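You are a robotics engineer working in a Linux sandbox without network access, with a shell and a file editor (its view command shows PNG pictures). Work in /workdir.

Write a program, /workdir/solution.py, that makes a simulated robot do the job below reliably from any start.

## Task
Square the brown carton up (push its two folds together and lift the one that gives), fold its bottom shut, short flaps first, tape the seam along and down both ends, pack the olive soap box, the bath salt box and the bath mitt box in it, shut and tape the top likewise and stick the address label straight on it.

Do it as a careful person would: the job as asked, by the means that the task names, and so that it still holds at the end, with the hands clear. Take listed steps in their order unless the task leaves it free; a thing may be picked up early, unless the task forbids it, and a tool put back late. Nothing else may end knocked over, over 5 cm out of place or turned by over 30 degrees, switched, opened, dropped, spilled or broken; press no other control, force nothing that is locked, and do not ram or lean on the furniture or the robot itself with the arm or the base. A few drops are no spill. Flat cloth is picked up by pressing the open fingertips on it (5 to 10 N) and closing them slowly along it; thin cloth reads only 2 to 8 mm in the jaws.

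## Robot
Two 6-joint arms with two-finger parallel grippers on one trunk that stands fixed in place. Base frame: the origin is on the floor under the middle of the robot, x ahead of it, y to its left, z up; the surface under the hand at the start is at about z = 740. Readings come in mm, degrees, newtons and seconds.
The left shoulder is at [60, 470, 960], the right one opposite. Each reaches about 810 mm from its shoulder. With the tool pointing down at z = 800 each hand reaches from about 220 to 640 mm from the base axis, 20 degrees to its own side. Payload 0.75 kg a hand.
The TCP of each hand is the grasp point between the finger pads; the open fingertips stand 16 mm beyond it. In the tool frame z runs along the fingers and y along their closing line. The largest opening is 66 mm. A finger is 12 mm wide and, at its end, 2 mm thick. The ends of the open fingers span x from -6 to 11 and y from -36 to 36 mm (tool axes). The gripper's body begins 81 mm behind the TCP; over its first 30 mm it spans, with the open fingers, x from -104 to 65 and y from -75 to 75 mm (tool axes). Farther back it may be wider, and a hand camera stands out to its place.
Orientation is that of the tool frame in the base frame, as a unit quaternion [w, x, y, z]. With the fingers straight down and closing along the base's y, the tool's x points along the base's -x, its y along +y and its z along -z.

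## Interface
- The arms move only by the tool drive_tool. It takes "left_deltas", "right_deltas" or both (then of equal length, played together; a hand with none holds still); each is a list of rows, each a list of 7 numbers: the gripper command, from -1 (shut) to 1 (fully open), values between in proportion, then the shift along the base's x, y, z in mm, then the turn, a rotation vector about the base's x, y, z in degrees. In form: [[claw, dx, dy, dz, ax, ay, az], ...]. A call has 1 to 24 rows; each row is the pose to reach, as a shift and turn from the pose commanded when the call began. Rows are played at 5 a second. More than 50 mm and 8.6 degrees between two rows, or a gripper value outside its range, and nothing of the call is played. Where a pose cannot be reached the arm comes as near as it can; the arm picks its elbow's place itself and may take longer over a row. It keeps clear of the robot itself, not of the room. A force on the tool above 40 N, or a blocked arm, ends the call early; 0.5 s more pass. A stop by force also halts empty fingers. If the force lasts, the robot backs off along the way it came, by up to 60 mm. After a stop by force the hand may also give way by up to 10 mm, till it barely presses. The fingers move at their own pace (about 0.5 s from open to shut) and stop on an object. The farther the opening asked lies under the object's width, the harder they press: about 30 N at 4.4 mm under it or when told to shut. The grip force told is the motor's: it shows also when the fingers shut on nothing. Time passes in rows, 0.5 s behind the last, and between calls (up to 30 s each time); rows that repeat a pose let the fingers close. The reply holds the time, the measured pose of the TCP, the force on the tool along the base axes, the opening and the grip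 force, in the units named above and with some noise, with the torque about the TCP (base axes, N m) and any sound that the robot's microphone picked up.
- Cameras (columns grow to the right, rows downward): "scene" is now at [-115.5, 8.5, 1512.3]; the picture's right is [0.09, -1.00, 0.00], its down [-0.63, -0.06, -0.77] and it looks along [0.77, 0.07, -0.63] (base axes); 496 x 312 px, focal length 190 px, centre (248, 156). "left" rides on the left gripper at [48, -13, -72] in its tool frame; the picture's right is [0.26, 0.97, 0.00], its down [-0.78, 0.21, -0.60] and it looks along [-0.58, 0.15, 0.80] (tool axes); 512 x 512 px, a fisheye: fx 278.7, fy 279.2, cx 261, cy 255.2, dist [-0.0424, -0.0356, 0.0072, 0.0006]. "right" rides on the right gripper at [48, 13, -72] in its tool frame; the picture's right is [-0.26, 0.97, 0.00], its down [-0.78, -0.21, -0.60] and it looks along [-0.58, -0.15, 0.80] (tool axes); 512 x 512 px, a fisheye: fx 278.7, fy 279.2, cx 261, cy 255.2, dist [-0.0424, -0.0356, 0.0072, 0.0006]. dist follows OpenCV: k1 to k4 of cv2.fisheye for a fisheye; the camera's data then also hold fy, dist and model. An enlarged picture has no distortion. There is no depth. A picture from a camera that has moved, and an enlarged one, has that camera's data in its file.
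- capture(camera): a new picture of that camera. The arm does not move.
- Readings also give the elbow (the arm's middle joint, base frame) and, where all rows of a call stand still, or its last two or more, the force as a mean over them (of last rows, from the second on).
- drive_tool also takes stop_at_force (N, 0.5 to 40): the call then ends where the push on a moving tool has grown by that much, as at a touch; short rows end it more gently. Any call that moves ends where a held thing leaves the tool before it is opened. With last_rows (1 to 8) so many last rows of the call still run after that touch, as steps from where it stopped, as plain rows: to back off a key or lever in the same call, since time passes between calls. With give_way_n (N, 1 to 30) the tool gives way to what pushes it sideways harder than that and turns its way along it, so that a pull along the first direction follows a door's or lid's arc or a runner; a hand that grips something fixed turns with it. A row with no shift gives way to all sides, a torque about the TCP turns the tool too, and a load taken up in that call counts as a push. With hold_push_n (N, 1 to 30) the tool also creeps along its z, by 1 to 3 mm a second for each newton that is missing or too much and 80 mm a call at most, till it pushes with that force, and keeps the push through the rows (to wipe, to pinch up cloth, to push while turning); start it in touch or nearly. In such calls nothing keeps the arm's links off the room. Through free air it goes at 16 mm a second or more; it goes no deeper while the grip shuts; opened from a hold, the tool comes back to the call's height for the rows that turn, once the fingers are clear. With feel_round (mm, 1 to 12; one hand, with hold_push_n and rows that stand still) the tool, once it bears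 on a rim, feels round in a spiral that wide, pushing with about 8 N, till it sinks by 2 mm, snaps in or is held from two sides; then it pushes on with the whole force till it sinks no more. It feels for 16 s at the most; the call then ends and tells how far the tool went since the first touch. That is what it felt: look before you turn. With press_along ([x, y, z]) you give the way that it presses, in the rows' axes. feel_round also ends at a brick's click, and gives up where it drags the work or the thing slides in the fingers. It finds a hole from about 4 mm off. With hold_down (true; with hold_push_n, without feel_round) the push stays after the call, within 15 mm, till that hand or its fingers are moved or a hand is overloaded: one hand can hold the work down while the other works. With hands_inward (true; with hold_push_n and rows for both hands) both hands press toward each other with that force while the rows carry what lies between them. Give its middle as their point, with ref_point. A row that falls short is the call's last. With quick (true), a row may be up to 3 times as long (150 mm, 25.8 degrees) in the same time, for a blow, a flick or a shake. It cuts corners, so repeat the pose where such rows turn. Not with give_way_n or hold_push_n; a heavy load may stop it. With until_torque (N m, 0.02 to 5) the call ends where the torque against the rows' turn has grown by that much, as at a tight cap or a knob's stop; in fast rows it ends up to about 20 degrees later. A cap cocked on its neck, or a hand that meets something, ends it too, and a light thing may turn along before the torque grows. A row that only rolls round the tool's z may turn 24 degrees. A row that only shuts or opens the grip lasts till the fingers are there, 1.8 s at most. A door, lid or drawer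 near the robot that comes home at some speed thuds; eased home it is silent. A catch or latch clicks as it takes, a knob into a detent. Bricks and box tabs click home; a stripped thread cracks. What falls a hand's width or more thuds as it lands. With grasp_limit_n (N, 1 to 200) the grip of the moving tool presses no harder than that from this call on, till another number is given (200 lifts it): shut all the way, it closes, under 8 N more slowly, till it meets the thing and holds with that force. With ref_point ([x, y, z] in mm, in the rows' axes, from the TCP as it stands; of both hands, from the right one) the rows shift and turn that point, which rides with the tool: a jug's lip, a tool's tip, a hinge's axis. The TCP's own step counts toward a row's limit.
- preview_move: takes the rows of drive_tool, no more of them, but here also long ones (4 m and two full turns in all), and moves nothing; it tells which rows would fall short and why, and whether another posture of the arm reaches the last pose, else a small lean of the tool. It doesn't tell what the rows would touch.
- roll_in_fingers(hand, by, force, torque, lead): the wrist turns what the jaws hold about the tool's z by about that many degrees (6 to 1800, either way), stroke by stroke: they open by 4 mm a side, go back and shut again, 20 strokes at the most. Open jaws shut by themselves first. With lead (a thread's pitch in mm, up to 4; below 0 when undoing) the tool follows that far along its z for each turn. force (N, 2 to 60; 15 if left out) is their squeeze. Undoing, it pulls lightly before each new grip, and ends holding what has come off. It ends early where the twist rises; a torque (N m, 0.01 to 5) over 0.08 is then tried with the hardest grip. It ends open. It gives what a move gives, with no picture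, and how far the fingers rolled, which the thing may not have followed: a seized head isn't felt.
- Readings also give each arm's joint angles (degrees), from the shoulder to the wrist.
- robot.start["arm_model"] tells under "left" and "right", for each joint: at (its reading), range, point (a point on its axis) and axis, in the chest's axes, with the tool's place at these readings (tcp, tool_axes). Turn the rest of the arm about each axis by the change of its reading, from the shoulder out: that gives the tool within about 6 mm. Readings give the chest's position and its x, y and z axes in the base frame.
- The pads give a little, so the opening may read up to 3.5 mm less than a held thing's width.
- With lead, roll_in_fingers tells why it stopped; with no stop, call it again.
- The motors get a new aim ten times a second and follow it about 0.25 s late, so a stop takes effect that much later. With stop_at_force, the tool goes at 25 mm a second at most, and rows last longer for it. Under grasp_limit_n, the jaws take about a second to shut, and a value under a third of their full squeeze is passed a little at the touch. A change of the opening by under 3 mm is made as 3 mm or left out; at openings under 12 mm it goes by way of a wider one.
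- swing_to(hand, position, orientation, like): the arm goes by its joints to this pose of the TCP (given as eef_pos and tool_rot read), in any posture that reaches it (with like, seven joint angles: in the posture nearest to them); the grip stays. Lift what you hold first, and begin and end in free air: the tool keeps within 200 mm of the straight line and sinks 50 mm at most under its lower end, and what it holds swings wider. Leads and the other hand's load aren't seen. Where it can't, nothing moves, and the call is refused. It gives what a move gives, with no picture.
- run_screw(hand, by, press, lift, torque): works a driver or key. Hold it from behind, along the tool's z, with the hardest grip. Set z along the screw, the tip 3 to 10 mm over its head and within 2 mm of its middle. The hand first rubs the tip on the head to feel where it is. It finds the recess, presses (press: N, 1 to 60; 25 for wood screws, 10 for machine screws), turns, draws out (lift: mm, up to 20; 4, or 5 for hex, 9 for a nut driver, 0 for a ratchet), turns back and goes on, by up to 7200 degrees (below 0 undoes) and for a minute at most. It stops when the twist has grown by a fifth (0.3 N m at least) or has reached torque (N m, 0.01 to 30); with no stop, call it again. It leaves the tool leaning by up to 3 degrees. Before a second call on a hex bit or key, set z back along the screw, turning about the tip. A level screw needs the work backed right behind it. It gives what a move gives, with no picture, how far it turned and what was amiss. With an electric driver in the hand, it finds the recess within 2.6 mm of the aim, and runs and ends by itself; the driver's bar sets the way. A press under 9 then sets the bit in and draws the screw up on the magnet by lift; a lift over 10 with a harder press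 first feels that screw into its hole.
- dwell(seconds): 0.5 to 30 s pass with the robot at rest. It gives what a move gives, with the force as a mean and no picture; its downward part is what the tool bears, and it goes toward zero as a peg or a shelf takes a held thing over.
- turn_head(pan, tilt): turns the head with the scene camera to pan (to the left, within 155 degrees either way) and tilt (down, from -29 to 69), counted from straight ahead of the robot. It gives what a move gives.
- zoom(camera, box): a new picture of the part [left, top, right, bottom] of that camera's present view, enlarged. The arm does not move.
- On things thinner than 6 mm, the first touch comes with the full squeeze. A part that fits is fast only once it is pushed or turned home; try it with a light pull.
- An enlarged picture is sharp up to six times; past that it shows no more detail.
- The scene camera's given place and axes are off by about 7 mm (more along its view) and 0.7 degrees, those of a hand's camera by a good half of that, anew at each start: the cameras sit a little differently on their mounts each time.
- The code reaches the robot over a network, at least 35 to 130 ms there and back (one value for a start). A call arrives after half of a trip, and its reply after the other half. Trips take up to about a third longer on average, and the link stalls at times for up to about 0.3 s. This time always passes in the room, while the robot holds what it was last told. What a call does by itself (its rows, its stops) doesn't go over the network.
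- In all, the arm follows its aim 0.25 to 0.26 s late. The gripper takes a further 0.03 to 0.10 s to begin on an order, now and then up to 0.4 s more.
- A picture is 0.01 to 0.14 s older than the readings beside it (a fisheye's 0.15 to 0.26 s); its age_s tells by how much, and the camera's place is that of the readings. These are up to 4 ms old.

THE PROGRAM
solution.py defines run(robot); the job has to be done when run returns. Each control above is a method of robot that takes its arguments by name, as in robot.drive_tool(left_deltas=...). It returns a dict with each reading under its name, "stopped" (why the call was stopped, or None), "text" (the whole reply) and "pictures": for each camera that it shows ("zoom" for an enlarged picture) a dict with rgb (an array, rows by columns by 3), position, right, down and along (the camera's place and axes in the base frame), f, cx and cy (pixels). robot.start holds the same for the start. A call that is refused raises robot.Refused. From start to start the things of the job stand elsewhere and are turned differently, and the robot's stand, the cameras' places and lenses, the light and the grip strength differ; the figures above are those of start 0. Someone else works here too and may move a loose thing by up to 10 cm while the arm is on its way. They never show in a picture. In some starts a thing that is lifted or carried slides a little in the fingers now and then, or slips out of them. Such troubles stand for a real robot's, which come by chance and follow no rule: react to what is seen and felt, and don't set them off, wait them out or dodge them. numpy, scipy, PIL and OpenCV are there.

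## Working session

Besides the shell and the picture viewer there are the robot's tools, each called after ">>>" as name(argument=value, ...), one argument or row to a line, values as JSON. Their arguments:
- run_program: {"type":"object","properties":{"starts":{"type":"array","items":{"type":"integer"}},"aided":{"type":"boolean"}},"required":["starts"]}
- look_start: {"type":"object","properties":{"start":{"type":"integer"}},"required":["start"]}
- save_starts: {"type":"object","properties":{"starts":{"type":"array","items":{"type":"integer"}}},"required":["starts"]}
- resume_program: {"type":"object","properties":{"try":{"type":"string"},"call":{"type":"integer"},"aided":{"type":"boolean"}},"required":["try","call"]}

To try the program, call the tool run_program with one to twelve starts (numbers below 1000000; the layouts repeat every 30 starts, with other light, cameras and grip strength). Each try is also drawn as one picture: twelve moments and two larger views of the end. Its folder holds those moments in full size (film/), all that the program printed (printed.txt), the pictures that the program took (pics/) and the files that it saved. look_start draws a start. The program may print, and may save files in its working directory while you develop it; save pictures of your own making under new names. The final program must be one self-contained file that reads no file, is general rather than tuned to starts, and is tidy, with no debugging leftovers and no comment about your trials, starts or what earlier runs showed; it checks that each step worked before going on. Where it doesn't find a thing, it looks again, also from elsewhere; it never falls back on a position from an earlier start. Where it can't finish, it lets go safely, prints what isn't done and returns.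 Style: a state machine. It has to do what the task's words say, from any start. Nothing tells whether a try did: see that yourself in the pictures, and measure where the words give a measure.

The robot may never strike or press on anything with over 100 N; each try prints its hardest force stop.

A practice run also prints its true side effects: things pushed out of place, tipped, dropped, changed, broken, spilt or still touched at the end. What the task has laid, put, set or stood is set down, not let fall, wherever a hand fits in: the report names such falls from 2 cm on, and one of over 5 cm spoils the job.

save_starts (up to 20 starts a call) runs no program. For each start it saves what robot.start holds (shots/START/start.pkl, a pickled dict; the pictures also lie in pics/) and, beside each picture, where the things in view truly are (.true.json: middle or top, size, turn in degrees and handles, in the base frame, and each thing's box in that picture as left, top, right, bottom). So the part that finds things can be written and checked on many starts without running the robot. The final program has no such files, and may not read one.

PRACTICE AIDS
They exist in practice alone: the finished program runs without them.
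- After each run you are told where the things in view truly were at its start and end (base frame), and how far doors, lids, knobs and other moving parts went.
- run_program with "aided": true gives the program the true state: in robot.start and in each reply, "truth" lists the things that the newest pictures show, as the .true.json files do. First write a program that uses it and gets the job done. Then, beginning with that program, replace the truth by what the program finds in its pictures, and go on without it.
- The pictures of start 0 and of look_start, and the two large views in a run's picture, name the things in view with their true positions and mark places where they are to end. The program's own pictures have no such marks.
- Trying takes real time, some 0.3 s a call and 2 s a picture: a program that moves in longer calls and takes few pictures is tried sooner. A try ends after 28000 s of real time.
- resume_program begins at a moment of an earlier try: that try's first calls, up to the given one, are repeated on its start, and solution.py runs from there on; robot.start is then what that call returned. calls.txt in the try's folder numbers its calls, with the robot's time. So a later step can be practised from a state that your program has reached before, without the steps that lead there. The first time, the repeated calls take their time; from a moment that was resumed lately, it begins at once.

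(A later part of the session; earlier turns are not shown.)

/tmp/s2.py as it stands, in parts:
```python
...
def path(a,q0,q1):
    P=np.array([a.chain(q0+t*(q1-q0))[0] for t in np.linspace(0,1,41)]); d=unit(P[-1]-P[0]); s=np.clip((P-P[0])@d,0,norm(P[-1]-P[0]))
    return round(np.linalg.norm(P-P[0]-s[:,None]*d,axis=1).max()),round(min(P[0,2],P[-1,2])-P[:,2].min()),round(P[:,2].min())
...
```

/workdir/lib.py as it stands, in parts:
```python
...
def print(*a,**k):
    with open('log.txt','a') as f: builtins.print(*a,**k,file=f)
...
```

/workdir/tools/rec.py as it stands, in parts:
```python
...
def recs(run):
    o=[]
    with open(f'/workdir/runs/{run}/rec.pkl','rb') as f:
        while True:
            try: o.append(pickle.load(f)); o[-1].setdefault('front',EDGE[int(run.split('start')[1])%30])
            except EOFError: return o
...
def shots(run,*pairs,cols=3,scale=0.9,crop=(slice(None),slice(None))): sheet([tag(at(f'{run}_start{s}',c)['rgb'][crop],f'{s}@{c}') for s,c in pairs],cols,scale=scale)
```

```bash
cd /workdir; sed -n 820,1090p src/c_job.py
```

```text
        rig.relax(right)
        rig.grip(right, jaws(50))
        self.held = None
        rig.shift(right, -60 * right.aim.rot[:, 2], step=14)
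        rig.shift(right, 60 * EZ)

    def return_gun(self):
        self.rig.relax(self.left)
        self.rig.shift(self.left, 40 * EZ - 50 * self.left.aim.rot[:, 2], step=14)
        self.lay_gun_down()
        self.stand_back(self.carton)
        return "check_tape"

    def check_tape(self):
        """The seam and the near end are judged by sight; the far end, which is hidden, was judged by ear."""
        task = f"tape the {END_NAMES[self.end]}"
        if not self.eye.is_taped(*self.seam):
            if self.attempt < 4:
                return "review_taping"
            self.doubtful.append(task)
        self.tick(task)
        self.review = "review_turn" if self.end == BOTTOM else "take_label"
        return "turn_over" if self.end == BOTTOM else "take_label"

    # ------------------------------------------------------------ packing

    def turn_over(self):
        """Both hands squeeze the long walls near the open end, lift the carton and roll it over between them."""
        rig, carton = self.rig, self.carton
        _, run, across = self.seam
        start, high = carton.middle - SQUEEZE_OFFSET * EZ, TABLE + 170

        def route(inward, spot, swing, roll):
            def pose(share, height, clear=0.0, force=SQUEEZE, dip=8):
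                toward = turn(EZ, share * swing) @ inward
                rot = rolled(tool_along(cos(dip) * toward - sin(dip) * EZ, np.cross(EZ, toward)), (share - 0.5) * roll * (inward @ across))
                centre = np.append((start + share * (spot - start))[:2], height)
                return tip_at(centre - toward * (WIDTH / 2 + CARD + clear), rot, force * toward, SHUT)

            up, down, low, steep = start[2], TABLE + HEIGHT / 2 + SQUEEZE_OFFSET + 8, 13, 26
            return [pose(0, up + 90, 28, 0, steep), pose(0, up, 18, 0, steep), pose(0, up, 0, 0, low), pose(0, up, dip=low),
                    pose(0, up + 20, dip=low), *(pose(share, high) for share in np.linspace(0, 1, 16)),
                    pose(1, down + 14, dip=low), pose(1, down, dip=low), pose(1, down, 0, 0, low),
                    pose(1, down + 5, 20, 0, steep), pose(1, down + 110, 28, 0, steep)]

        def plans():
            for least_room in (18, 10, 2):
                for (spot, direction), roll in itertools.product(self.lane.turning_places(), (180, -180)):
                    swing = wrap(direction - bearing(run), 180)
                    routes = {self.left: route(-across, spot, swing, roll), self.right: route(across, spot, swing, roll)}
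                    if min(self.lane.room(aims[-4:-1]) for aims in routes.values()) > least_room:
                        signs = {arm: next((sign for sign in (1, -1) if arm.least_bend(aims, sign) > LEAST_BEND), 0)
                                 for arm, aims in routes.items()}
                        if all(signs.values()):
                            yield spot, swing, routes, signs
            raise Trouble("the carton cannot be turned over where it stands")

        spot, swing, routes, signs = next(plans())
        print("  turn to", spot, swing + bearing(run), [round(self.lane.room(aims[1:4])) for aims in routes.values()], [round(self.lane.room(aims[-4:-1])) for aims in routes.values()])
        for arm, aims in routes.items():
            rig.swing(arm, aims[0], signs[arm])
        self.confirm_carton()

        def part(first, last, **options):
            rig.move({arm: aims[first:last] for arm, aims in routes.items()}, **options)

        part(1, 2, step=16)
        rig.settle(*rig.arms, tolerance=2)
        part(2, 4, step=5, pause=1)
        self.held = "carton", rig.arms
        for first, last, step, swivel in ((4, 6, 10, 3), (6, 13, 14, 6), (13, -4, 14, 6)):
            part(first, last, step=step, swivel=swivel)
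            note(self, "turning")
            print("  span", norm(self.left.tip - self.right.tip))
            if norm(self.left.tip - self.right.tip) < WIDTH - 12:
                self.held = None
                raise Trouble("the carton is not between the hands")
        part(-4, -2, step=4, pause=1)
        self.held = None
        part(-2, None, step=14)
        self.end = TOP
        self.stand_back(carton.standing(spot, bearing(run) + swing, bottom_up=False))
        return "place_carton"

    def over_slot(self, z, aside, pitch, bank):
        """Aim with the next box above its place in the carton, or aside from that toward the near flap."""
        _, run, across = self.seam
        point = self.carton.middle - self.boxes_left[0].slot * run - aside * across
        return tip_at(np.append(point[:2], z), pitched(-across, pitch, bank, -run), BOX_WEIGHT * EZ)

    def over_rim(self):
        """Aims with the next box beside the carton and above it, at a height that clears the flaps."""
        top, _, across = self.seam
        z = top[2] + FLAP + self.boxes_left[0].size[2] + 5
        high, = choose(self.left, ([self.over_slot(z, 16 - pitch / 2, pitch, bank)] for pitch, bank in CARRY_TILTS))
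        return replace(high, pos=high.pos + 150 * across), high

    def take_box(self):
        """Take the next box by its top, so that the hand need not go down between the flaps."""
        rig, left = self.rig, self.left
        box = self.eye.box(self.boxes_left[0])
        length, thickness, _ = box.kind.size
        outward = unit((box.top - left.shoulder) * (1, 1, 0))
        along = heading(box.yaw) * np.sign(heading(box.yaw) @ outward)
        spot = box.top - GRIP_DEPTH * EZ + (length - 55) / 3 * along
        above, grasp = choose(left, ([tip_at(spot + 45 * EZ, rot, grip=OPEN), tip_at(spot, rot)]
                                     for pitch, bank in PICK_TILTS for rot in [pitched(along, pitch, bank, outward)]))
        beside, _ = self.over_rim()
        self.arrive(left, above, 60)
        if norm(self.eye.box(box.kind).top - box.top) > 9:
            raise Trouble(f"the {box.kind.name} is not where it was")
        rig.go(left, grasp, step=10)
        rig.settle(left, tolerance=2)
        rig.grip(left, SHUT, grasp_limit_n=BOX_SQUEEZE)
        if not thickness - 5 < left.width < thickness + 4:
            rig.grip(left, OPEN)
            raise Trouble(f"the {box.kind.name} is not between the fingers")
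        free, lifted = (tip_at(spot + offset, grasp.rot, BOX_WEIGHT * EZ) for offset in (20 * EZ, 85 * EZ - 25 * outward))
        midway = (lifted.pos + beside.pos) / 2 + 25 * EZ
        midway = Aim(midway, tool(bearing(midway - left.shoulder), 20))
        self.held, self.way_back = ("box", [left]), [free, grasp]
        rig.go(left, free, step=8)
        rig.go(left, lifted, step=22)
        self.way_back = [midway, lifted, free, grasp]
        rig.go(left, midway, beside, step=22)
        return "set_box_in"

    def set_box_in(self):
        rig, left, kind = self.rig, self.left, self.boxes_left[0]
        _, thickness, height = kind.size
        self.carton = self.eye.glimpse(self.carton)
        self.confirm_carton()
        beside, high = self.over_rim()
        low, = choose(left, ([self.over_slot(self.seam[0][2] + 5, 20, pitch, bank)] for pitch, bank in kind.tilts), easy=50)
        floor = TABLE + 2 * CARD + height - GRIP_DEPTH
        rig.go(left, high, step=22)
        rig.settle(left, tolerance=3)
        self.way_back = [beside, *self.way_back[-4:]]
        rig.go(left, low, step=10, swivel=3)
        rig.settle(left, tolerance=2)
        while left.aim.pos[2] + TIP > floor - 5 and left.lag[2] > -6:
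            rig.shift(left, -7 * EZ, step=3.5)
        note_box(self, kind)
        print("  set down", left.tip[2] - floor, left.width)
        if left.tip[2] > floor + 28 or left.width < thickness - 8:
            raise Trouble(f"the {kind.name} has not come to stand in the carton")
        rig.relax(left)
        rig.grip(left, jaws(thickness + 12), grasp_limit_n=200)
        self.held = None
        rig.go(left, *(replace(aim, load=NO_LOAD) for aim in (low, high, beside)), step=16, swivel=4)
        note_box(self, kind)
        self.tick(f"pack the {kind.name}")
        self.stand_back(self.carton)
        return "place_carton"

    # ------------------------------------------------------------ labelling

    def label_place(self):
        """Where the label belongs: on the near flap, along the seam."""
        top, run, across = self.seam
        return Label(top - (WIDTH / 4 + 1) * across + np.clip(top[0] - 380, -28, 28) * run, -run)

    def take_label(self):
        """Pinch the end that stands out from the feeder and draw the label off."""
        rig, right = self.rig, self.right
        label, place = self.eye.label(), self.label_place()

        def taking(grasp):
            pinch, back = label.pinched(grasp), -label.along
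            return [Aim(pinch.pos + 28 * back + 6 * EZ, pinch.rot, jaws(22), NO_LOAD), Aim(pinch.pos),
                    Aim(pinch.pos + 30 * back + 10 * EZ), Aim(pinch.pos + 72 * back + 45 * EZ), Aim(pinch.pos + 55 * back + 100 * EZ), Aim(pinch.pos + 150 * EZ)]

        def laying(grasp):
            laid = place.pinched(grasp)
            return [replace(laid, pos=laid.pos + 90 * EZ), laid, Aim(laid.pos - 25 * place.along + 8 * EZ)]

        def easiest(route, aside, roll):
            options = [((pitch, aside, roll), sign) for pitch in LABEL_PITCHES for sign in (1, -1)]
            return max(((min(right.least_bend(route(grasp), sign), EASY_BEND), grasp, sign) for grasp, sign in options), key=lambda o: o[0])

        (bend, grasp, sign), (bend_laid, self.label_grasp, self.label_sign) = max(
            ((easiest(taking, aside, roll), easiest(laying, aside, roll)) for aside in LABEL_ASIDES for roll in (90, -90)),
            key=lambda plan: min(plan[0][0], plan[1][0]))
        if min(bend, bend_laid) < LEAST_BEND:
            raise Trouble("the label is out of reach")
        before, pinch, *off = taking(grasp)
        rig.swing(right, replace(before, pos=before.pos + 70 * EZ), sign)
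        rig.go(right, before)
        rig.settle(right, tolerance=1.5)
        if norm(self.eye.label().middle - label.middle) > 8:
            raise Trouble("the label is not where it was")
        rig.go(right, pinch, step=8)
        rig.settle(right, tolerance=1.5)
        rig.grip(right, SHUT)
        note_label(self)
        rig.go(right, *off[:2], step=6)
        rig.go(right, *off[2:], step=16)
        note_label(self)
        if not self.eye.holds_label(right, label.along):
            raise Trouble("the label has not come with the fingers")
        self.review = "lay_label"
        return "lay_label"

    def lay_label(self):
        rig, right = self.rig, self.right
        self.carton = self.eye.carton(self.carton)
        place = self.label_place()
        laid = place.pinched(self.label_grasp)
        rig.swing(right, replace(laid, pos=laid.pos + 90 * EZ), self.label_sign)
        rig.settle(right, tolerance=1.5)
        self.confirm_carton()
        self.held, self.review = ("label", [right]), "smooth_label"
        rig.go(right, Aim(laid.pos + 45 * EZ + 8 * place.along), step=8)
        rig.go(right, Aim(laid.pos + 25 * EZ + 3 * place.along), Aim(laid.pos + 6 * EZ), step=4)
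        note_label(self)
        return "press_label"

    def press_label(self):
        """The left hand pins the far end while the right one lets go."""
        rig, left, right = self.rig, self.left, self.right
        top, run, across = self.seam
        place = self.label_place()
        spot = place.middle + 22 * place.along + 8 * across
        above, on = choose(left, ([tip_at(spot + 40 * EZ, rot, grip=jaws(24)), tip_at(spot + 2 * EZ, rot, -6 * EZ)]
                                  for lean in (45, 35, 52, 58, 64) for sideways in (0, -7, -13, 7, -19)
                                  for rot in [tool_leaning(-across, lean, sideways, closing=run)]), beside=(right, [right.aim]))
        self.arrive(left, above, 50)
        rig.go(left, on, step=6, pause=1)
        note_label(self)
        rig.grip(right, jaws(10))
        self.held = None
        rig.shift(right, -25 * place.along + 3 * EZ, step=3)
        note_label(self)
        rig.shift(right, 70 * EZ)
        rig.go(left, replace(above, load=NO_LOAD))
        self.stand_back(self.carton)
        return "smooth_label"

    def smooth_label(self):
        """Dab the label down where it has come to lie."""
        rig, right = self.rig, self.right
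        place = self.eye.stuck_label(self.label_place())
        spots = [place.middle + along * place.along for along in (-36, -12, 12, 36)]
        closing = np.cross(EZ, place.along)
        dabs = choose(right, ([tip_at(spot + height * EZ, rot, -force * EZ, jaws(30)) for spot in spots for height, force in ((14, 0), (1, 7), (14, 0))]
                              for tilt, roll in ((0, 0), (0, 180), (6, 0)) for rot in [rolled(tool_leaning(closing, tilt), roll)]))
        self.arrive(right, dabs[0], 60)
        rig.go(right, *dabs, step=7)
        self.withdraw(right, 50, 30)
        self.stand_back(self.carton)
        note_label(self)
        return "check_label"

    def check_label(self):
        place = self.label_place()
        askew = wrap(bearing(self.eye.stuck_label(place).along) - bearing(place.along), 180)
        print("  askew", askew)
        if abs(askew) < 8:
            self.tick("stick the label on")
        return "give_up" if self.doubtful + self.to_do else None


def run(robot):
    job = Job(robot)
    while job.state:
        job.step()
```

```bash
cd /workdir; cat tools/brief.sh tools/seg.sh; cat tools/rec.py; tools/brief.sh 081 2>/dev/null | cut -c1-220 | head -150
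```

```text
#!/bin/bash
# brief.sh RUN [tail] : compact logs of a multi-start run
cd /workdir; for d in runs/$1_start*; do echo; echo "--- $d"; cat $d/log.txt | grep -vE "${X:-^  (look|conf|wide|soap box|salt box|mitt box|tape gun|lane|calib|shadow|pushed|carried|over|held|label|ss label|short|turn to)}" | cut -c1-${W:-150} | awk '/^==/{last=$2 $3; n++; printf "%s ", last; next} {print}' | sed -E 's/^([a-z_]+@[0-9]+ )+([a-z_]+@[0-9]+ )/\2/' | tail -${2:-40}; done; echo
#!/bin/bash
# seg.sh RUN_startS from to : log between two calls
awk -v a=$2 -v b=$3 '/^== /{n=substr($3,2)+0; f=(n>=a&&n<b)} f' /workdir/runs/$1/log.txt | sed -E 's/ uz=-?0 vz=-?90//; s/ T\((-?0,){3}-?0\)//; s/ B\(90,90,90,90\)//; s/([0-9]\.[0-9])[0-9]{3,}/\1/g; s/drive //' | awk '/^  glimpse/{printf "%s", "  e" $2; next} /^==/{printf "%s%s:", $2,$3; next} {print}' | cut -c1-${W:-150}
"""rec.py: load records of a run"""
import sys,pickle,glob; sys.path.insert(0,'/workdir')
from dev import *
import builtins; print=builtins.print
def recs(run):
    o=[]
    with open(f'/workdir/runs/{run}/rec.pkl','rb') as f:
        while True:
            try: o.append(pickle.load(f)); o[-1].setdefault('front',EDGE[int(run.split('start')[1])%30])
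            except EOFError: return o
def pic(r): return Picture(r['camera'].corrected(r['error']),r['rgb'],r['col'],r.get('front',100))
def sheet(ims,cols,out='/workdir/v/a.png',scale=1):
    ims=[cv2.resize(np.ascontiguousarray(i),None,fx=scale,fy=scale,interpolation=cv2.INTER_AREA if scale<1 else cv2.INTER_CUBIC) for i in ims]
    h,w=max(i.shape[0] for i in ims),max(i.shape[1] for i in ims); ims=[np.pad(i,((0,h-i.shape[0]),(0,w-i.shape[1]),(0,0))) for i in ims]
    while len(ims)%cols: ims.append(ims[0]*0)
    cv2.imwrite(out,np.vstack([np.hstack(ims[i:i+cols]) for i in range(0,len(ims),cols)])[...,::-1])
def tag(im,t): im=np.ascontiguousarray(im).copy(); cv2.putText(im,str(t),(4,16),0,0.55,(255,255,0),2); return im
def draw(im,cam,faces,col=(0,255,0)):
    for f in faces: cv2.polylines(im,[np.round(16*cam.project(f)).astype(np.int32)],True,col,1,cv2.LINE_AA,4)
    return im
_C={}
def at(run,call):
    if run not in _C: _C[run]=recs(run)
    return min(_C[run][::-1],key=lambda r:abs(r['call']-call))
def shots(run,*pairs,cols=3,scale=0.9,crop=(slice(None),slice(None))): sheet([tag(at(f'{run}_start{s}',c)['rgb'][crop],f'{s}@{c}') for s,c in pairs],cols,scale=scale)

--- runs/081_start1
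  glim[454] mid(390,8,790) u-29 uz=0 vz=90 th=89 B(90,90,90,90) T(0,96,0,104)  ERR(-2,2,0) yaw-61 th2 {(3, 1): 7}
fold_near_flap@454   edge [-0.4 -0.8 -0.8]
  half [ 0.5  0.4 -0.6]
  near 4.239942273648239
  glimpse 788
  glim[463] mid(390,8,790) u-28 uz=0 vz=90 th=89 B(90,90,90,90) T(0,90,88,90)  ERR(4,2,0) yaw-179 th2 {(0, 1): -90, (2, 1): 90}
fold_far_flap@463   shut[470] mid(386,6,790) u151 uz=0 vz=90 th=88 B(90,90,90,90) T(90,90,90,90)
take_gun@476   roller[490] u,w,z (-59,-12,27) lean 5 rips 11 true-believed in gun axes(-3,-2,1) tilt 89 w21.6
  pivot -1
hold_flaps@491   glimpse 606
  glim[496] mid(389,7,790) u-29 uz=0 vz=90 th=88 B(90,90,90,90) T(90,90,90,90)  ERR(3,2,0) yaw-60 th1 
tape_first_end@496 [499] drive R p(501,-44,982) e[-11.9  11.7  -2.4] F(11,3,-4) w23.1 heard: rip
[500] drive R p(500,-44,1010) e[-12.9  11.1  -5.2] F(6,0,-11) w23.1 heard: rip, snap, rip
[501] drive R p(499,-45,1031) e[-13.2  10.9  -5.7] F(6,-1,-12) w23.1 heard: rip
  miss [ 1.5 -1.4  6.1]
  miss [1.9 2.6 2.2]
[504] drive R p(502,-53,1056) e[-1.9 -1.5  1.6] F(2,-1,8) w21.6 heard: rip
  landed -1.5224548900816348 16
  sunk -5.643254891226093
[505] drive R p(461,-32,1052) e[-0.4 -3.6  2.6] F(10,6,6) w21.6 heard: rip, rip
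  roller[506] u,w,z (81,-16,19) lean -8 rips 18 true-believed in gun axes(2,-4,-4) tilt 94 w21.6
tape_seam@506 [507] drive L p(337,26,860) e[-5.7 -8.7  5.1] F(0,1,-3) w65.7 heard: rip
[513] drive R p(389,8,1049) e[-0.6 -3.4 -0.4] F(8,6,6) w21.6 heard: rip, rip, rip
[514] drive R p(352,26,1042) e[-10.5  -0.3  -7.7] F(1,4,0) w21.6 heard: rip
  roller[515] u,w,z (208,-24,12) lean -8 rips 23 true-believed in gun axes(3,-4,-4) tilt 91 w21.6
  glimpse 617
  glim[518] mid(390,7,790) u-29 uz=0 vz=90 th=89 B(90,90,90,90) T(90,90,90,90)  ERR(4,1,0) yaw-60 th1 
tape_last_end@518 [522] drive R p(170,142,932) e[27.8 -7.2 -2.1] F(-6,11,-5) w24.3 heard: rip
[523] drive R p(170,142,922) e[27.4 -7.7  6. ] F(-6,4,0) w24.3 heard: snap, rip, rip
  roller[525] u,w,z (205,-6,-40) lean 68 rips 26 true-believed in gun axes(3,-16,-1) tilt 93 w24.3
cut_tape@525 [526] drive R p(270,79,1066) e[ -6.2   3.1 -32.2] F(2,3,-8) w22.2 heard: snap
check_tape@540   tape [67, 65, 68, 65, 64, 64, 64, 63, 62, 62, 63, 60, 59, 58, 58, 60]
take_label@541   white 106
!! take label: the label has not come with the fingers
recover@554 !! recover: a move was stopped (it found no way there; nothing moved)
recover@555 !! recover: a move was stopped (it found no way there; nothing moved)
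recover@556 !! recover: a move was stopped (it found no way there; nothing moved)
recover@557 !! recover: a move was stopped (it found no way there; nothing moved)
recover@558 !! recover: a move was stopped (it found no way there; nothing moved)
recover@559 
--- runs/081_start2
  glim[424] mid(360,23,790) u-27 uz=0 vz=90 th=91 B(90,90,90,90) T(0,110,0,110)  ERR(4,4,0) yaw-57 th2 
hand_over@424   folded[427] mid(356,19,790) u30 uz=0 vz=90 th=89 B(90,90,90,90) T(1,109,0,106)
  glimpse 550
  glim[429] mid(361,23,790) u-27 uz=0 vz=90 th=90 B(90,90,90,90) T(0,110,0,68)  ERR(5,3,0) yaw-57 th1 {(1, 1): 49, (3, 1): -38}
  glimpse 534
  glim[436] mid(361,23,790) u-27 uz=0 vz=90 th=90 B(90,90,90,90) T(0,96,0,104)  ERR(5,4,0) yaw-57 th1 {(3, 1): 7}
fold_near_flap@436   edge [-0.3 -1.5 -0.8]
  half [ 0.2  1.  -1.2]
  near 4.542812404528149
  glimpse 836
  glim[449] mid(361,23,790) u-27 uz=0 vz=90 th=91 B(90,90,90,90) T(0,90,88,90)  ERR(6,4,0) yaw-179 th2 {(0, 1): -90, (2, 1): 89}
fold_far_flap@449   shut[456] mid(355,19,790) u151 uz=0 vz=90 th=89 B(90,90,90,90) T(90,90,90,90)
take_gun@462   roller[474] u,w,z (-54,-12,31) lean 5 rips 11 true-believed in gun axes(-2,-2,6) tilt 90 w21.8
  pivot 0
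hold_flaps@475   glimpse 671
  glim[480] mid(360,23,790) u-28 uz=0 vz=90 th=90 B(90,90,90,90) T(90,90,90,90)  ERR(5,4,0) yaw-179 th0 
tape_first_end@480 [483] drive R p(474,-34,978) e[-11.7   6.7  -6.3] F(9,0,-8) w22.9 heard: rip
[484] drive R p(473,-33,1008) e[-12.2   8.   -7.4] F(7,-2,-12) w22.9 heard: rip, snap, rip
[485] drive R p(473,-32,1029) e[-12.5   8.5  -7.3] F(7,-2,-12) w23.3 heard: rip
  miss [ 0.5 -4.   3.3]
  miss [2.7 0.3 0.1]
[488] drive R p(471,-40,1050) e[-4.6 -1.3 -1.7] F(-1,-2,8) w21.8 heard: rip
  landed -6.978083680965534 16
  sunk -3.9836807896396436
[489] drive R p(430,-19,1046) e[-3.  -2.7 -1.3] F(8,6,4) w21.8 heard: rip, rip
  roller[490] u,w,z (83,-17,17) lean -7 rips 18 true-believed in gun axes(2,-3,4) tilt 90 w21.8
tape_seam@490 [498] drive R p(359,17,1043) e[-1.1 -4.8 -4. ] F(5,6,4) w21.8 heard: rip, rip, rip
[499] drive R p(335,30,1042) e[ 1.1 -6.3 -5.2] F(5,5,4) w21.8 heard: rip
  roller[500] u,w,z (196,-19,16) lean -8 rips 22 true-believed in gun axes(1,-4,3) tilt 90 w21.8
  glimpse 587
  glim[503] mid(361,23,790) u-28 uz=0 vz=90 th=90 B(90,90,90,90) T(90,90,90,90)  ERR(6,3,0) yaw-58 th0 
tape_last_end@503 [507] drive R p(141,150,933) e[30.3 -8.9 -2.2] F(-6,11,-6) w24.1 heard: rip
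[508] drive R p(142,151,925) e[31. -8.  7.] F(-5,-2,0) w24.1 heard: snap, rip
[509] drive R p(142,152,915) e[31.2 -6.9 11.3] F(-3,-7,4) w24.4 heard: rip
  roller[510] u,w,z (202,-2,-33) lean 68 rips 25 true-believed in gun axes(-3,-11,7) tilt 90 w24.4
cut_tape@510 [511] drive R p(242,88,1066) e[ -4.1   1.6 -31.4] F(0,3,-9) w21.8 heard: snap
check_tape@525   tape [64, 63, 64, 63, 62, 61, 62, 63, 61, 61, 59, 57, 57, 30, 27, 25]
take_label@526   white 723
check_label@573   askew 0.0
None@575 
--- runs/081_start21
  glim[487] mid(365,33,790) u-27 uz=0 vz=90 th=90 B(90,90,90,90) T(0,110,0,68)  ERR(-7,-3,0) yaw-55 th1 {(1, 1): 49, (3, 1): -40}
  glimpse 452
  glim[495] mid(365,33,790) u-27 uz=0 vz=90 th=90 B(90,90,90,90) T(0,96,0,104)  ERR(-7,-4,0) yaw-55 th1 
fold_near_flap@495   edge [-2.  -0.1 -1.3]
  half [-1.3  1.1 -1. ]
  near 4.596584114068037
  glimpse 680
  glim[508] mid(365,34,790) u-27 uz=0 vz=90 th=90 B(90,90,90,90) T(0,90,88,90)  ERR(-8,-3,0) yaw-56 th2 {(0, 1): -90, (2, 1): 90}
fold_far_flap@508   shut[515] mid(372,37,790) u28 uz=0 vz=90 th=89 B(90,90,90,90) T(90,90,90,90)
take_gun@521   roller[533] u,w,z (-57,-11,30) lean 5 rips 11 true-believed in gun axes(-2,5,-8) tilt 89 w21.8
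  pivot -3
hold_flaps@534   glimpse 498
  glim[539] mid(364,33,790) u-27 uz=0 vz=90 th=90 B(90,90,90,90) T(90,90,90,90)  ERR(-2,-2,0) yaw-56 th1 
tape_first_end@539 [545] drive R p(495,-20,990) e[4.6 6.7 6.1] F(11,4,-5) w22.4 heard: rip
[546] drive R p(492,-17,1022) e[2.  9.4 6.8] F(7,0,-11) w22.8 heard: rip, snap, rip
[547] drive R p(491,-15,1044) e[ 0.5 11.6  8.1] F(8,1,-10) w22.8 heard: rip
  miss [-0.2  0.1  1.4]
[549] drive R p(494,-23,1065) e[14.1 -1.8 16.5] F(7,3,12) w21.8 heard: rip
  landed -0.4042641665017853 16
  sunk -4.749076620170347
[550] drive R p(451,-2,1061) e[13.7 -2.9 12.8] F(9,6,4) w21.8 heard: rip, rip
  roller[551] u,w,z (81,-16,18) lean -7 rips 18 true-believed in gun axes(0,3,-12) tilt 92 w21.8
tape_seam@551 [557] drive R p(376,39,1061) e[11.7  0.6 12.7] F(7,7,3) w21.8 heard: rip, rip, rip
[558] drive R p(341,57,1060) e[ 7.   2.9 11.8] F(4,5,2) w21.8 heard: rip
  roller[559] u,w,z (201,-17,18) lean -7 rips 22 true-believed in gun axes(0,3,-11) tilt 92 w21.8
  glimpse 467
  glim[562] mid(364,33,790) u-27 uz=0 vz=90 th=90 B(90,90,90,90) T(90,90,90,90)  ERR(-6,-4,0) yaw-55 th1 
tape_last_end@562 [566] drive R p(133,171,926) e[19.8  3.2 -8.5] F(-7,8,-6) w23.5 heard: rip
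[567] drive R p(133,171,914) e[20.4  3.6 -2.1] F(-4,-8,0) w23.5 heard: rip, snap, rip
[568] drive R p(133,171,901) e[20.5  3.6 -1.2] F(-4,-7,0) w23.5 heard: rip
  roller[569] u,w,z (205,0,-35) lean 67 rips 26 true-believed in gun axes(5,-10,-7) tilt 94 w23.5
cut_tape@569 [570] drive R p(238,112,1080) e[-10.8  14.1 -17.4] F(0,4,-9) w21.8 heard: snap
check_tape@584   tape [62, 62, 62, 62, 62, 62, 62, 61, 61, 60, 59, 59, 59, 26, 24, 23]
take_label@585   white 78
!! take label: the label has not come with the fingers
recover@599 !! recover: a move was stopped (it found no way there; nothing moved)
recover@604 !! recover: a move was stopped (it found no way there; nothing moved)
recover@608 !! recover: a move was stopped (it found no way there; nothing moved)
recover@612 !! recover: a move was stopped (it found no way there; nothing moved)
recover@614 
--- runs/081_start27
open_carton@125   pin 410 -18
square@170   pin 367 0
fold_short_flaps@207 !! fold short flaps: a short flap has not come down
fold_short_flaps@233   glimpse 329
  glim[241] mid(384,51,859) u-24 uz=0 vz=-90 th=87 B(0,110,-36,110) T(0,0,0,0)  ERR(13,-5,-2) yaw3 th0 {(1, -1): 80}
hand_over@241   folded[244] mid(352,64,859) u-25 uz=0 vz=-90 th=87 B(-1,30,-36,100) T(1,0,0,0)
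  glimpse 757
  BLIND[246] mid(384,51,859) u-24 uz=0 vz=-90 th=87 B(0,110,-36,68) T(0,0,0,0)  ERR(34,-17,0) yaw2 th-0 {(1, -1): 80}
  glimpse 485
  glim[253] mid(356,70,859) u-29 uz=0 vz=-90 th=84 B(0,96,-36,104) T(0,0,0,0)  ERR(-1,0,0) yaw-2 th-3 {(1, -1): 79, (3, -1): 37}
fold_near_flap@253   edge [-1.1  0.1 -0. ]
  half [ -2.8   2.8 -13.2]
!! fold near flap: the long flap is caught on a short one
fold_short_flaps@281   glimpse 330
  glim[289] mid(380,54,859) u-26 uz=0 vz=-90 th=89 B(0,110,-42,110) T(0,0,0,0)  ERR(10,-5,0) yaw1 th2 {(1, -1): 78}
hand_over@289   folded[292] mid(356,67,859) u-29 uz=0 vz=-90 th=87 B(-1,32,-38,98) T(0,0,0,0)
  glimpse 778
  BLIND[294] mid(380,54,859) u-26 uz=0 vz=-90 th=89 B(0,110,-42,68) T(0,0,0,0)  ERR(42,-25,0) yaw5 th2 {(1, -1): 78}
  glimpse 527
  glim[301] mid(356,72,859) u-33 uz=0 vz=-90 th=84 B(0,96,-42,104) T(0,0,0,0)  ERR(-1,0,0) yaw-1 th-3 {(1, -1): 78, (3, -1): 29}
fold_near_flap@301   edge [-2.  -1.7  0.5]
  half [ -2.7   1.7 -11.9]
!! fold near flap: the long flap is caught on a short one
give_up@328 !! Not done: fold the bottom shut, tape the bottom, pack the olive soap box, pack the bath salt box, pack the bath mitt box, fold the top shut, tape t
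None@329 
```

```bash
cd /workdir; cat dev.py
```

```text
"""dev harness: builds the program from src/, logs, saves the job at each state, resumes"""
import sys,os,glob,pickle,types,builtins,traceback,re,json
import numpy as np
np.set_printoptions(precision=1,suppress=True,linewidth=200)
def source(): return ''.join(open(f).read() for f in sorted(glob.glob('/workdir/src/[a-z]_*.py')))
if not os.path.exists('/tmp/prog.py') or open('/tmp/prog.py').read()!=source(): open('/tmp/prog.py','w').write(source())
M=types.ModuleType('prog'); sys.modules['prog']=M
exec(compile(source(),'/tmp/prog.py','exec'),M.__dict__)
from prog import *
def log(*a,**k):
    with open('log.txt','a') as f: builtins.print(*a,file=f,**k)
M.print=lambda *a:log(*(('!!',) if len(a)==1 and not a[0].startswith(' ') else ()),*a)
def ii(v): return '('+','.join(str(int(round(x))) for x in v)+')'
class Tap:
    live=None
    def __init__(s,robot): Tap.live=robot; s.n=0; s.truth={}; s.loud=False; s.rig=None; s.note(robot.start)
    @property
    def start(s): return Tap.live.start
    @property
    def Refused(s): return Tap.live.Refused
    def note(s,r):
        for t in r.get('truth') or []: s.truth[t['name']]=dict(t,call=s.n)
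    def __getattr__(s,name):
        if name.startswith('__'): raise AttributeError(name)
        def f(**k):
            r=getattr(Tap.live,name)(**k); s.n+=1; s.note(r); s.last={k:v for k,v in r.items() if k.endswith("force")}
            x=' | '.join(l[:200] for l in r['text'].split('\n') if l and not l.startswith(('stops so far','time_s','left_','right_','chest','head pan','left joints allow','right joints allow')))
            if name in('drive_tool','swing_to','dwell') and (s.loud or x):
                o=f'[{s.n}] {name[:5]}'
                for a in s.rig.arms:
                    if a.side+'_deltas' in k or k.get('hand')==a.side:
                        p=np.array(r[a.side+'_eef_pos']); o+=f" {a.side[0].upper()} p{ii(p)} e{np.round(p-a.aim.pos,1)} F{ii(r[a.side+'_force'])} w{r[a.side+'_width']:.1f}"
                log(o,x)
            return r
        return f
NAMES={FRONT:'front',RIGHT_WALL:'right',BACK:'back',LEFT_WALL:'left'}
def true_carton(tap,prior):
    T={k[13:]:t for k,t in tap.truth.items() if k.startswith('brown carton') and t['call']==tap.n}
    c=replace(prior,flaps=dict(prior.flaps))
    for w in ('left wall','right wall'):
        if w in T: c.shear=T[w]['now']
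    if 'back wall' in T: c.shear=180-T['back wall']['now']
    obs=[]
    for w,n in NAMES.items():
        k=n+' wall' if w else ''
        if k in T: obs.append((w,None,np.array(T[k]['centre'],float)))
        for e,m in ((BOTTOM,'bottom'),(TOP,'top')):
            t=T.get(f'{n} {m} flap')
            if t: c.flaps[w,e]=t['now']; obs.append((w,e,np.array(t['centre'],float)))
    def mk(x): return replace(c,origin=prior.origin+x[:3],axes=turn_by(x[3:])@prior.axes)
    def res(x):
        d=mk(x); o=[x*1e-3]
        for w,e,p in obs:
            if e is None: m,a,n=d.wall_frame(w); o.append(m+n*CARD/2-p)
            else: h,a,out,n=d.flap_frame((w,e)); o.append(h+out*FLAP/2+n*CARD/2-p)
        return np.concatenate(o)
    r=least_squares(res,np.zeros(6),loss='soft_l1',f_scale=1.5); d=mk(r.x); d.err=np.abs(r.fun).max(); d.seen=len(obs); return d
def show(c): return f"mid{ii(c.middle)} u{bearing(c.axes[:,0]):.0f} uz={np.degrees(np.arcsin(c.axes[2,0])):.0f} vz={np.degrees(np.arcsin(np.clip(c.axes[2,1],-1,1))):.0f} th={c.shear:.0f} B{ii([c.flaps[w,BOTTOM] for w in range(4)])} T{ii([c.flaps[w,TOP] for w in range(4)])}"
REC=[]
def keep(**k):
    with open('rec.pkl','ab') as f: pickle.dump(k,f)
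def cur(tap,name):
    t=tap.truth.get(name); return t if t and t['call']==tap.n else None
class Watch(Eye):
    """the real eye, compared with the truth where there is one"""
    def zoom(s,point,half):
        c,rgb=Eye.zoom(s,point,half); s.lastpic=dict(call=s.robot.n,camera=c,rgb=rgb,error=s.error,col=s.table_colour,front=s.front,truth=[t for t in s.robot.truth.values() if t['call']==s.robot.n]); return c,rgb
    def keep(s,kind,**k): keep(kind=kind,**s.lastpic,**k)
    def __getstate__(s): return {k:v for k,v in s.__dict__.items() if k!='lastpic'}
    def calibrate(s):
        r=Eye.calibrate(s); log('  calib',r,s.error,*[a.offset for a in s.rig.arms],[round(a.true_state(rd,a.offset)[0][2]+16*a.true_state(rd,a.offset)[1][2,2]-z,1) for a,rd,z in s.touches]); return r
    def versus(s,c,tag):
        t=true_carton(s.robot,c); f=cur(s.robot,'brown carton'); o=''
        if t.seen>2: o=f" ERR{ii(c.middle-t.middle)} yaw{wrap(bearing(c.axes[:,0])-bearing(t.axes[:,0])):.0f} th{c.shear-t.shear:.0f} {({k:round(c.flaps[k]-t.flaps[k]) for k in c.flaps if abs(c.flaps[k]-t.flaps[k])>6}) or ''}"
        elif f: o=f" err{ii(c.point(0,0,-CARD/2)-f['centre'])} yaw{wrap(bearing(c.axes[:,0])-f['yaw'],180):.0f} tilt{f['tilt']}"
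        log(f'  {tag}[{s.robot.n}]',show(c),o); return t
    def likeliest(s,guesses,*flaps):
        try: c=Eye.likeliest(s,guesses,*flaps)
        except Trouble: s.keep('carton',prior=guesses[0],flaps=flaps,found=None); raise
        s.versus(c,'wide'); s.keep('wide',found=c,guesses=guesses); return c
    def carton(s,prior,*flaps):
        try: c=Eye.carton(s,prior,*flaps)
        except Trouble: s.keep('carton',prior=prior,flaps=flaps,found=None); raise
        s.versus(c,'look'); s.keep('carton',prior=prior,flaps=flaps,found=c); return c
    def glimpse(s,prior,*flaps):
        c=Eye.glimpse(s,prior,*flaps); s.versus(c,'glim' if c is not prior else 'BLIND'); s.keep('glimpse',prior=prior,flaps=flaps,found=c); return c
    def nearest(s,prior,*flaps):
        r=Eye.nearest(s,prior,*flaps)
        if sys._getframe(1).f_code.co_name=='confirm_carton': s.versus(r[0],'conf'); s.keep('confirm',prior=prior,found=r[0])
        return r
    def is_taped(s,*a): r=Eye.is_taped(s,*a); s.keep('tape',args=a,found=r); return r
    def off(s,name,pos,yaw,found):
        t=cur(s.robot,name); s.keep(name,found=found)
        log(f'  {name[-8:]}[{s.robot.n}]',ii(pos[:2]),round(yaw),t and f"err{ii((pos-t['centre'])[:2])} {wrap(yaw-t['yaw'],180):.0f}"); return found
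    def gun(s): g=Eye.gun(s); return s.off('red tape gun',g.origin,bearing(g.axes[:,0]),g)
    def box(s,k): b=Eye.box(s,k); return s.off(k.name,b.top,b.yaw,b)
    def label(s): l=Eye.label(s); return s.off('address label',l.middle,bearing(l.along)-90,l)
    def stuck_label(s,p): l=Eye.stuck_label(s,p); return s.off('address label',l.middle,bearing(l.along)-90,l)
    def lane(s,p): l=Eye.lane(s,p); log('  lane',l.front,l.back,l.pin); return l
def note(job,tag):
    e=job.eye; e.zoom(job.carton.middle,300); t=true_carton(e.robot,job.carton); e.keep('note',tag=tag,state=job.state,prior=job.carton,true=t)
    if t.seen>2: log(f'  {tag}[{e.robot.n}]',show(t))
def note_gun(job):
    g,a,e=job.gun,job.right,job.eye; G=a.rot@g.hand_rot.T; o=a.pos-G@g.hand_pos
    e.zoom(o+G@vec(60,-20,0),250); t=cur(e.robot,'red tape gun'); e.keep('held gun',state=job.state,origin=o,axes=G,gun=replace(g),pos=a.pos,rot=a.rot,carton=job.carton)
    top,run,across=job.seam; d=o+G@ROLLER-top+103.5*run
    log(f"  roller[{e.robot.n}] u,w,z",ii([d@run,d@across,d[2]]),f'lean {np.degrees(np.arcsin(-G[:,0]@run)):.0f} rips {job.rig.rips}',t and f"true-believed in gun axes{ii(G.T@(vec(*t['centre'])-o))} tilt {t.get('tilt')} w{a.width:.1f}")
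def note_box(job,box):
    e=job.eye; e.zoom(job.carton.middle+40*EZ,200); t=cur(e.robot,box.name); top,run,across=job.seam; e.keep('packed',box=box,carton=job.carton)
    if t: d=vec(*t['centre'])-job.carton.middle; log(f'  box[{e.robot.n}] slot,w',ii([-d@run,d@across]),t['foot_top_z'],'yaw',round(wrap(t['yaw']-bearing(across),180)),'tilt',t['tilt'])
def note_label(job):
    a,e=job.right,job.eye; e.zoom(a.tip+30*a.rot[:,2] if a.pos[1]>-600 or a.pos[2]<1000 else job.carton.middle+50*EZ,180); t=cur(e.robot,'address label'); e.keep('held label',state=job.state,pos=a.pos,rot=a.rot,carton=job.carton)
    p=job.label_place()
    if t: log(f'  label[{e.robot.n}]',ii(t['centre']),'yaw',t['yaw'],'tilt',t['tilt'],t['foot_top_z'],'tip',ii(a.tip),'w',a.width,'place',ii(p.middle),round(bearing(p.along)-90))
M.note,M.note_gun,M.note_box,M.note_label=note,note_gun,note_box,note_label
EDGE={0:242,1:320,2:262,3:248,4:244,5:220,6:230,7:250,8:320,9:236,10:256,11:238,12:228,13:250,14:210,15:220,16:250,17:294,18:252,19:260,20:264,21:240,22:220,23:254,24:292,25:302,26:308,27:294,28:246,29:224}
def things(n): return {t['name']:t for t in json.load(open(f'/workdir/shots/{n}/all.json'))}
def layout(gun): return min(range(30),key=lambda n:norm(vec(*things(n)['red tape gun']['centre'])-gun))
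def go(robot,resume=None,until=None,loud=(),first=None,eye=Watch,most=3):
    """resume=(run prefix,call); stops before state until"""
    if resume:
        Tap.live=robot; job=pickle.load(open(f'/workdir/runs/{resume[0]}/state{resume[1]}.pkl','rb')); tap=job.rig.robot
        if first: job.state=first
    else:
        saves={}; tap=Tap(robot); job=Job(tap); job.eye=eye(job.rig); tap.rig=job.rig
    while True:
        pickle.dump(job,open(f'state{tap.n}.pkl','wb')); log(f'== {job.state} @{tap.n}')
        if job.state is None or job.state==until or (job.state=='recover' and sum(n for k,n in job.tries.items() if k[0]=='recover')>=most): break
        tap.loud=job.state in loud or loud=='all'
        try: job.step()
        except Exception as e:
            log('!!',repr(e),[f'{f.name}:{f.lineno}' for f in traceback.extract_tb(e.__traceback__)][2:]); break
    return job
def why(arm,aims,near=None,beside=None):
    lo,hi=M.JOINT_LOW,M.JOINT_HIGH; M.JOINT_LOW,M.JOINT_HIGH=lo-999,hi+999; last=arm.aim
    for a in aims:
        last=a.after(last); q=arm.solve(last.pos,last.rot,near); near=q if q is not None else near
        log('  ',arm.side[0],ii(last.pos),None if q is None else ii(q),f'gap {trunk_gap(last):.0f}',q is not None and f'{trunk_gap(arm.as_read(q)):.0f}',q is not None and beside and [(round(hand_gap(last,o)),round(hand_gap(arm.as_read(q),beside[0].as_read(beside[0].solve(o.pos,o.rot))))) for o in beside[1]])
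    M.JOINT_LOW,M.JOINT_HIGH=lo,hi
M.why=why
```

```bash
cd /workdir; grep -n "^==" runs/081_start59/log.txt | awk '{printf "%s%s ",$2,$3}'; echo; W=170 tools/seg.sh 081_start59 300 420 | head -70
```

```text
calibrate@0 survey@46 slide_flat@57 slide_flat@76 raise_flap@76 raise_flap@103 raise_flap_further@104 open_carton@124 make_room@156 make_room@169 square@169 stand_up@192 place_carton@205 fold_short_flaps@205 hand_over@213 fold_near_flap@225 fold_far_flap@235 take_gun@248 hold_flaps@262 tape_first_end@267 tape_seam@278 tape_last_end@288 cut_tape@295 return_gun@298 check_tape@310 review_taping@311 take_gun@313 hold_flaps@326 tape_first_end@331 tape_seam@341 tape_last_end@352 recover@364 review_taping@379 take_gun@381 hold_flaps@394 recover@397 recover@397 recover@397 recover@397 recover@397 
check_tape@310:  tape [-1, 0, -1, 0, -1, -1, -2, 0, 65, 63, 63, 61, 63, -1, 0, -2]
review_taping@311:  wide[313] mid(353,-3,859) u-30 th=88  err(3,-1,0) yaw0 tilt90
take_gun@313:  tape gun[315] (443,-201) 11 None
  tape gun[319] (443,-201) 11 err(7,3) -0
  roller[325] u,w,z (-56,-16,30) lean 4 rips 6 true-believed in gun axes(-2,-2,1) tilt 90 w21.6
  pivot 1
hold_flaps@326:  conf[329] mid(353,-3,859) u-30 th=88  ERR(3,0,0) yaw0 th-1 
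  e618  glim[331] mid(350,-8,859) u-30 th=88  ERR(2,0,0) yaw0 th-0 
tape_first_end@331:[335] R p(454,-57,1076) e[-19.   17.4  -9.4] F(6,-1,-11) w24.1 heard: rip
[336] R p(455,-57,1098) e[-18.3  18.   -9. ] F(5,0,-12) w24.1 heard: rip
  miss [ 1.6 -3.8  1.5]
  miss [ 1.1 -0.5  0.5]
  landed -5.3 8
  sunk -2.4
[340] R p(418,-47,1110) e[-4.9  1.5 -6.4] F(9,7,7) w22.1 heard: snap
  roller[341] u,w,z (84,-22,14) lean -8 rips 8 true-believed in gun axes(4,-7,-7) tilt 97 w22.1
tape_seam@341:[347] R p(348,-7,1110) e[-3.6  0.9 -6.7] F(7,7,6) w22.4 heard: rip, rip
[348] R p(317,10,1107) e[-7.8  1.9 -8.9] F(5,7,5) w22.4 heard: rip
  roller[349] u,w,z (203,-23,12) lean -9 rips 11 true-believed in gun axes(3,-8,-8) tilt 96 w22.4
  e691  glim[352] mid(359,-6,859) u-29 th=88  ERR(3,0,0) yaw0 th-1 
tape_last_end@352:!! tape last end: the tape does not stick
recover@364:[365] R p(83,151,1074) e[ -5.7   0.1 -12.5] F(-1,3,-10) w25.8 heard: snap
[366] R p(426,-42,1127) e[-91.6  50.3  -8.5] F(-5,-7,-5) w22.1 heard: rip, snap, rip, rip
[368] R p(477,-207,1030) e[-10.9   2.   -3.2] F(-3,-2,-3) w22.1 heard: snap
review_taping@379:  wide[381] mid(433,-38,859) u-22 th=87  err(4,1,0) yaw0 tilt90
take_gun@381:  tape gun[383] (445,-206) 7 None
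  tape gun[387] (445,-206) 7 err(7,3) 0
  roller[393] u,w,z (-59,-16,32) lean 5 rips 14 true-believed in gun axes(-1,-4,3) tilt 89 w21.8
  pivot -3
hold_flaps@394:  conf[397] mid(439,-24,859) u-14 th=87  ERR(4,1,0) yaw1 th-1 
!! hold flaps: the carton is not where it was
recover@397:!! recover: the right arm cannot reach [ 600. -102. 1166.]
recover@397:!! recover: the right arm cannot reach [ 600. -102. 1166.]
recover@397:!! recover: the right arm cannot reach [ 600. -102. 1166.]
recover@397:!! recover: the right arm cannot reach [ 600. -102. 1166.]
recover@397:
```

```bash
cd /workdir; W=170 tools/seg.sh 081_start59 200 311 | head -60; echo; W=170 tools/seg.sh 081_start2 240 320 | grep -E "roller|sunk|landed|tape|miss"; python3 - <<'E'
import sys; sys.path.insert(0,'tools')
from rec import *
for r in recs('081_start59'):
    if 255<r['call']<400: print(r['call'],r['kind'],r.get('state'),end=' | ')
E
```

```text
place_carton@205:fold_short_flaps@205:  conf[208] mid(354,1,859) u-31 th=85 B(0,0,-54,0)  ERR(4,0,0) yaw-1 th-1 
  short -2.6 1.5
  shortz 1.5 3.9
  shorts[212] mid(349,1,859) u-30 th=87 B(-1,111,-51,121) T(0,0,1,0)
  e505  glim[213] mid(353,0,859) u-30 th=86 B(0,110,-54,110)  ERR(3,-1,0) yaw0 th-1 {(3, -1): -11}
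hand_over@213:  folded[216] mid(350,1,859) u-31 th=87 B(-1,110,-51,110)
  e598  glim[218] mid(353,0,859) u-30 th=87 B(0,110,-54,68)  ERR(4,-2,0) yaw0 th-0 
  over[221] mid(350,1,859) u-31 th=87 B(-1,110,-51,103) T(0,0,1,0)
  held[224] mid(350,1,859) u-31 th=87 B(-1,97,-51,102) T(-1,0,1,0)
  e648  glim[225] mid(353,0,859) u-30 th=86 B(0,96,-54,104)  ERR(4,-1,0) yaw0 th-1 
fold_near_flap@225:  edge [-0.4 -1.6 -0.3]
  half [ 0.2 -0.4 -1.5]
  near 3.2
  e1011  glim[235] mid(353,2,859) u-30 th=87 B(88,90,-51,90)  ERR(4,0,0) yaw0 th-1 
fold_far_flap@235:  shut[242] mid(349,2,859) u-31 th=88 T(-1,0,2,0)
  look[248] mid(352,2,859) u-30 th=88 B(54,90,45,90)  err(3,0,0) yaw1 tilt90
take_gun@248:  tape gun[250] (448,-187) 9 None
  tape gun[255] (447,-188) 8 err(7,2) -0
  roller[261] u,w,z (-58,-11,25) lean 5 rips 0 true-believed in gun axes(-3,-2,-1) tilt 93 w21.6
  pivot 4
hold_flaps@262:  conf[265] mid(352,2,859) u-30 th=88 B(54,90,45,90)  ERR(4,0,0) yaw0 th-0 
  e609  glim[267] mid(350,0,859) u-29 th=88  ERR(3,0,0) yaw1 th-1 
tape_first_end@267:[272] R p(454,-50,1074) e[-18.   15.7 -11.6] F(6,-1,-11) w23.8 heard: rip
[273] R p(455,-50,1096) e[-17.1  15.4 -11.3] F(6,0,-11) w23.8 heard: rip
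  miss [-1.8  1.1  4.6]
  miss [0.4 2.7 2.2]
  landed -4.5 2
  sunk -4.4
  roller[278] u,w,z (82,-11,16) lean -7 rips 2 true-believed in gun axes(2,-6,-4) tilt 97 w21.8
tape_seam@278:[283] R p(344,5,1113) e[-3.  -0.7 -5.9] F(7,7,7) w21.8 heard: snap, rip, rip
[284] R p(314,21,1112) e[-6.7  0.7 -6.5] F(4,4,4) w21.8 heard: rip
  roller[285] u,w,z (202,-13,14) lean -8 rips 5 true-believed in gun axes(2,-7,-5) tilt 96 w21.8
  e701  glim[288] mid(353,-2,859) u-29 th=88  ERR(4,0,0) yaw1 th-1 
tape_last_end@288:[293] R p(116,147,992) e[16.1  1.7 14.5] F(-5,3,1) w24.1 heard: snap, rip
  roller[295] u,w,z (200,4,-32) lean 71 rips 6 true-believed in gun axes(-1,-15,4) tilt 99 w24.4
cut_tape@295:[296] R p(220,80,1134) e[-19.8  12.9 -34.8] F(0,3,-9) w22.7 heard: snap
return_gun@298:  look[310] mid(353,-2,859) u-30 th=88  err(3,0,0) yaw0 tilt90
check_tape@310:  tape [-1, 0, -1, 0, -1, -1, -2, 0, 65, 63, 63, 61, 63, -1, 0, -2]

tape_first_end@251:[255] R p(460,-63,1077) e[-12.7   7.8  -8. ] F(7,-2,-11) w23.3 heard: rip
  miss [ 0.5 -1.3  4. ]
  miss [2.3 0.1 2.8]
  landed -6.8 3
  sunk -4.1
  roller[261] u,w,z (85,-11,16) lean -7 rips 5 true-believed in gun axes(1,-4,3) tilt 91 w21.8
tape_seam@261:[266] R p(349,-9,1112) e[ 0.  -5.8 -5.5] F(6,5,7) w21.8 heard: rip, rip
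  roller[268] u,w,z (201,-14,14) lean -8 rips 8 true-believed in gun axes(1,-5,3) tilt 90 w21.8
tape_last_end@271:[275] R p(128,133,997) e[30.  -5.9  1.2] F(-8,14,-6) w23.7 heard: rip
  roller[278] u,w,z (203,-1,-37) lean 71 rips 11 true-believed in gun axes(-3,-12,7) tilt 91 w24.1
cut_tape@278:[280] R p(248,55,1154) e[ 11.   -6.4 -13.5] F(0,3,-9) w21.8 heard: snap
check_tape@293:  tape [65, 65, 64, 63, 67, 64, 65, 63, 63, 62, 62, 62, 62, 53, 53, 54]
261 held gun take_gun | 265 confirm None | 267 glimpse None | 278 held gun tape_first_end | 285 held gun tape_seam | 288 glimpse None | 295 held gun tape_last_end | 310 carton None | 311 tape None | 313 wide None | 315 red tape gun None | 319 red tape gun None | 325 held gun take_gun | 329 confirm None | 331 glimpse None | 341 held gun tape_first_end | 349 held gun tape_seam | 352 glimpse None | 381 wide None | 383 red tape gun None | 387 red tape gun None | 393 held gun take_gun | 397 confirm None | 
```

```bash
cd /workdir; python3 - <<'E'
import sys; sys.path.insert(0,'tools')
from rec import *
shots('081',(59,261),(59,278),(59,285),(59,311),(59,341),(59,349),cols=3,scale=0.95)
E
python3 -c "
import cv2; print(cv2.imread('/workdir/v/a.png').shape)"
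```

```text
(592, 1413, 3)
```

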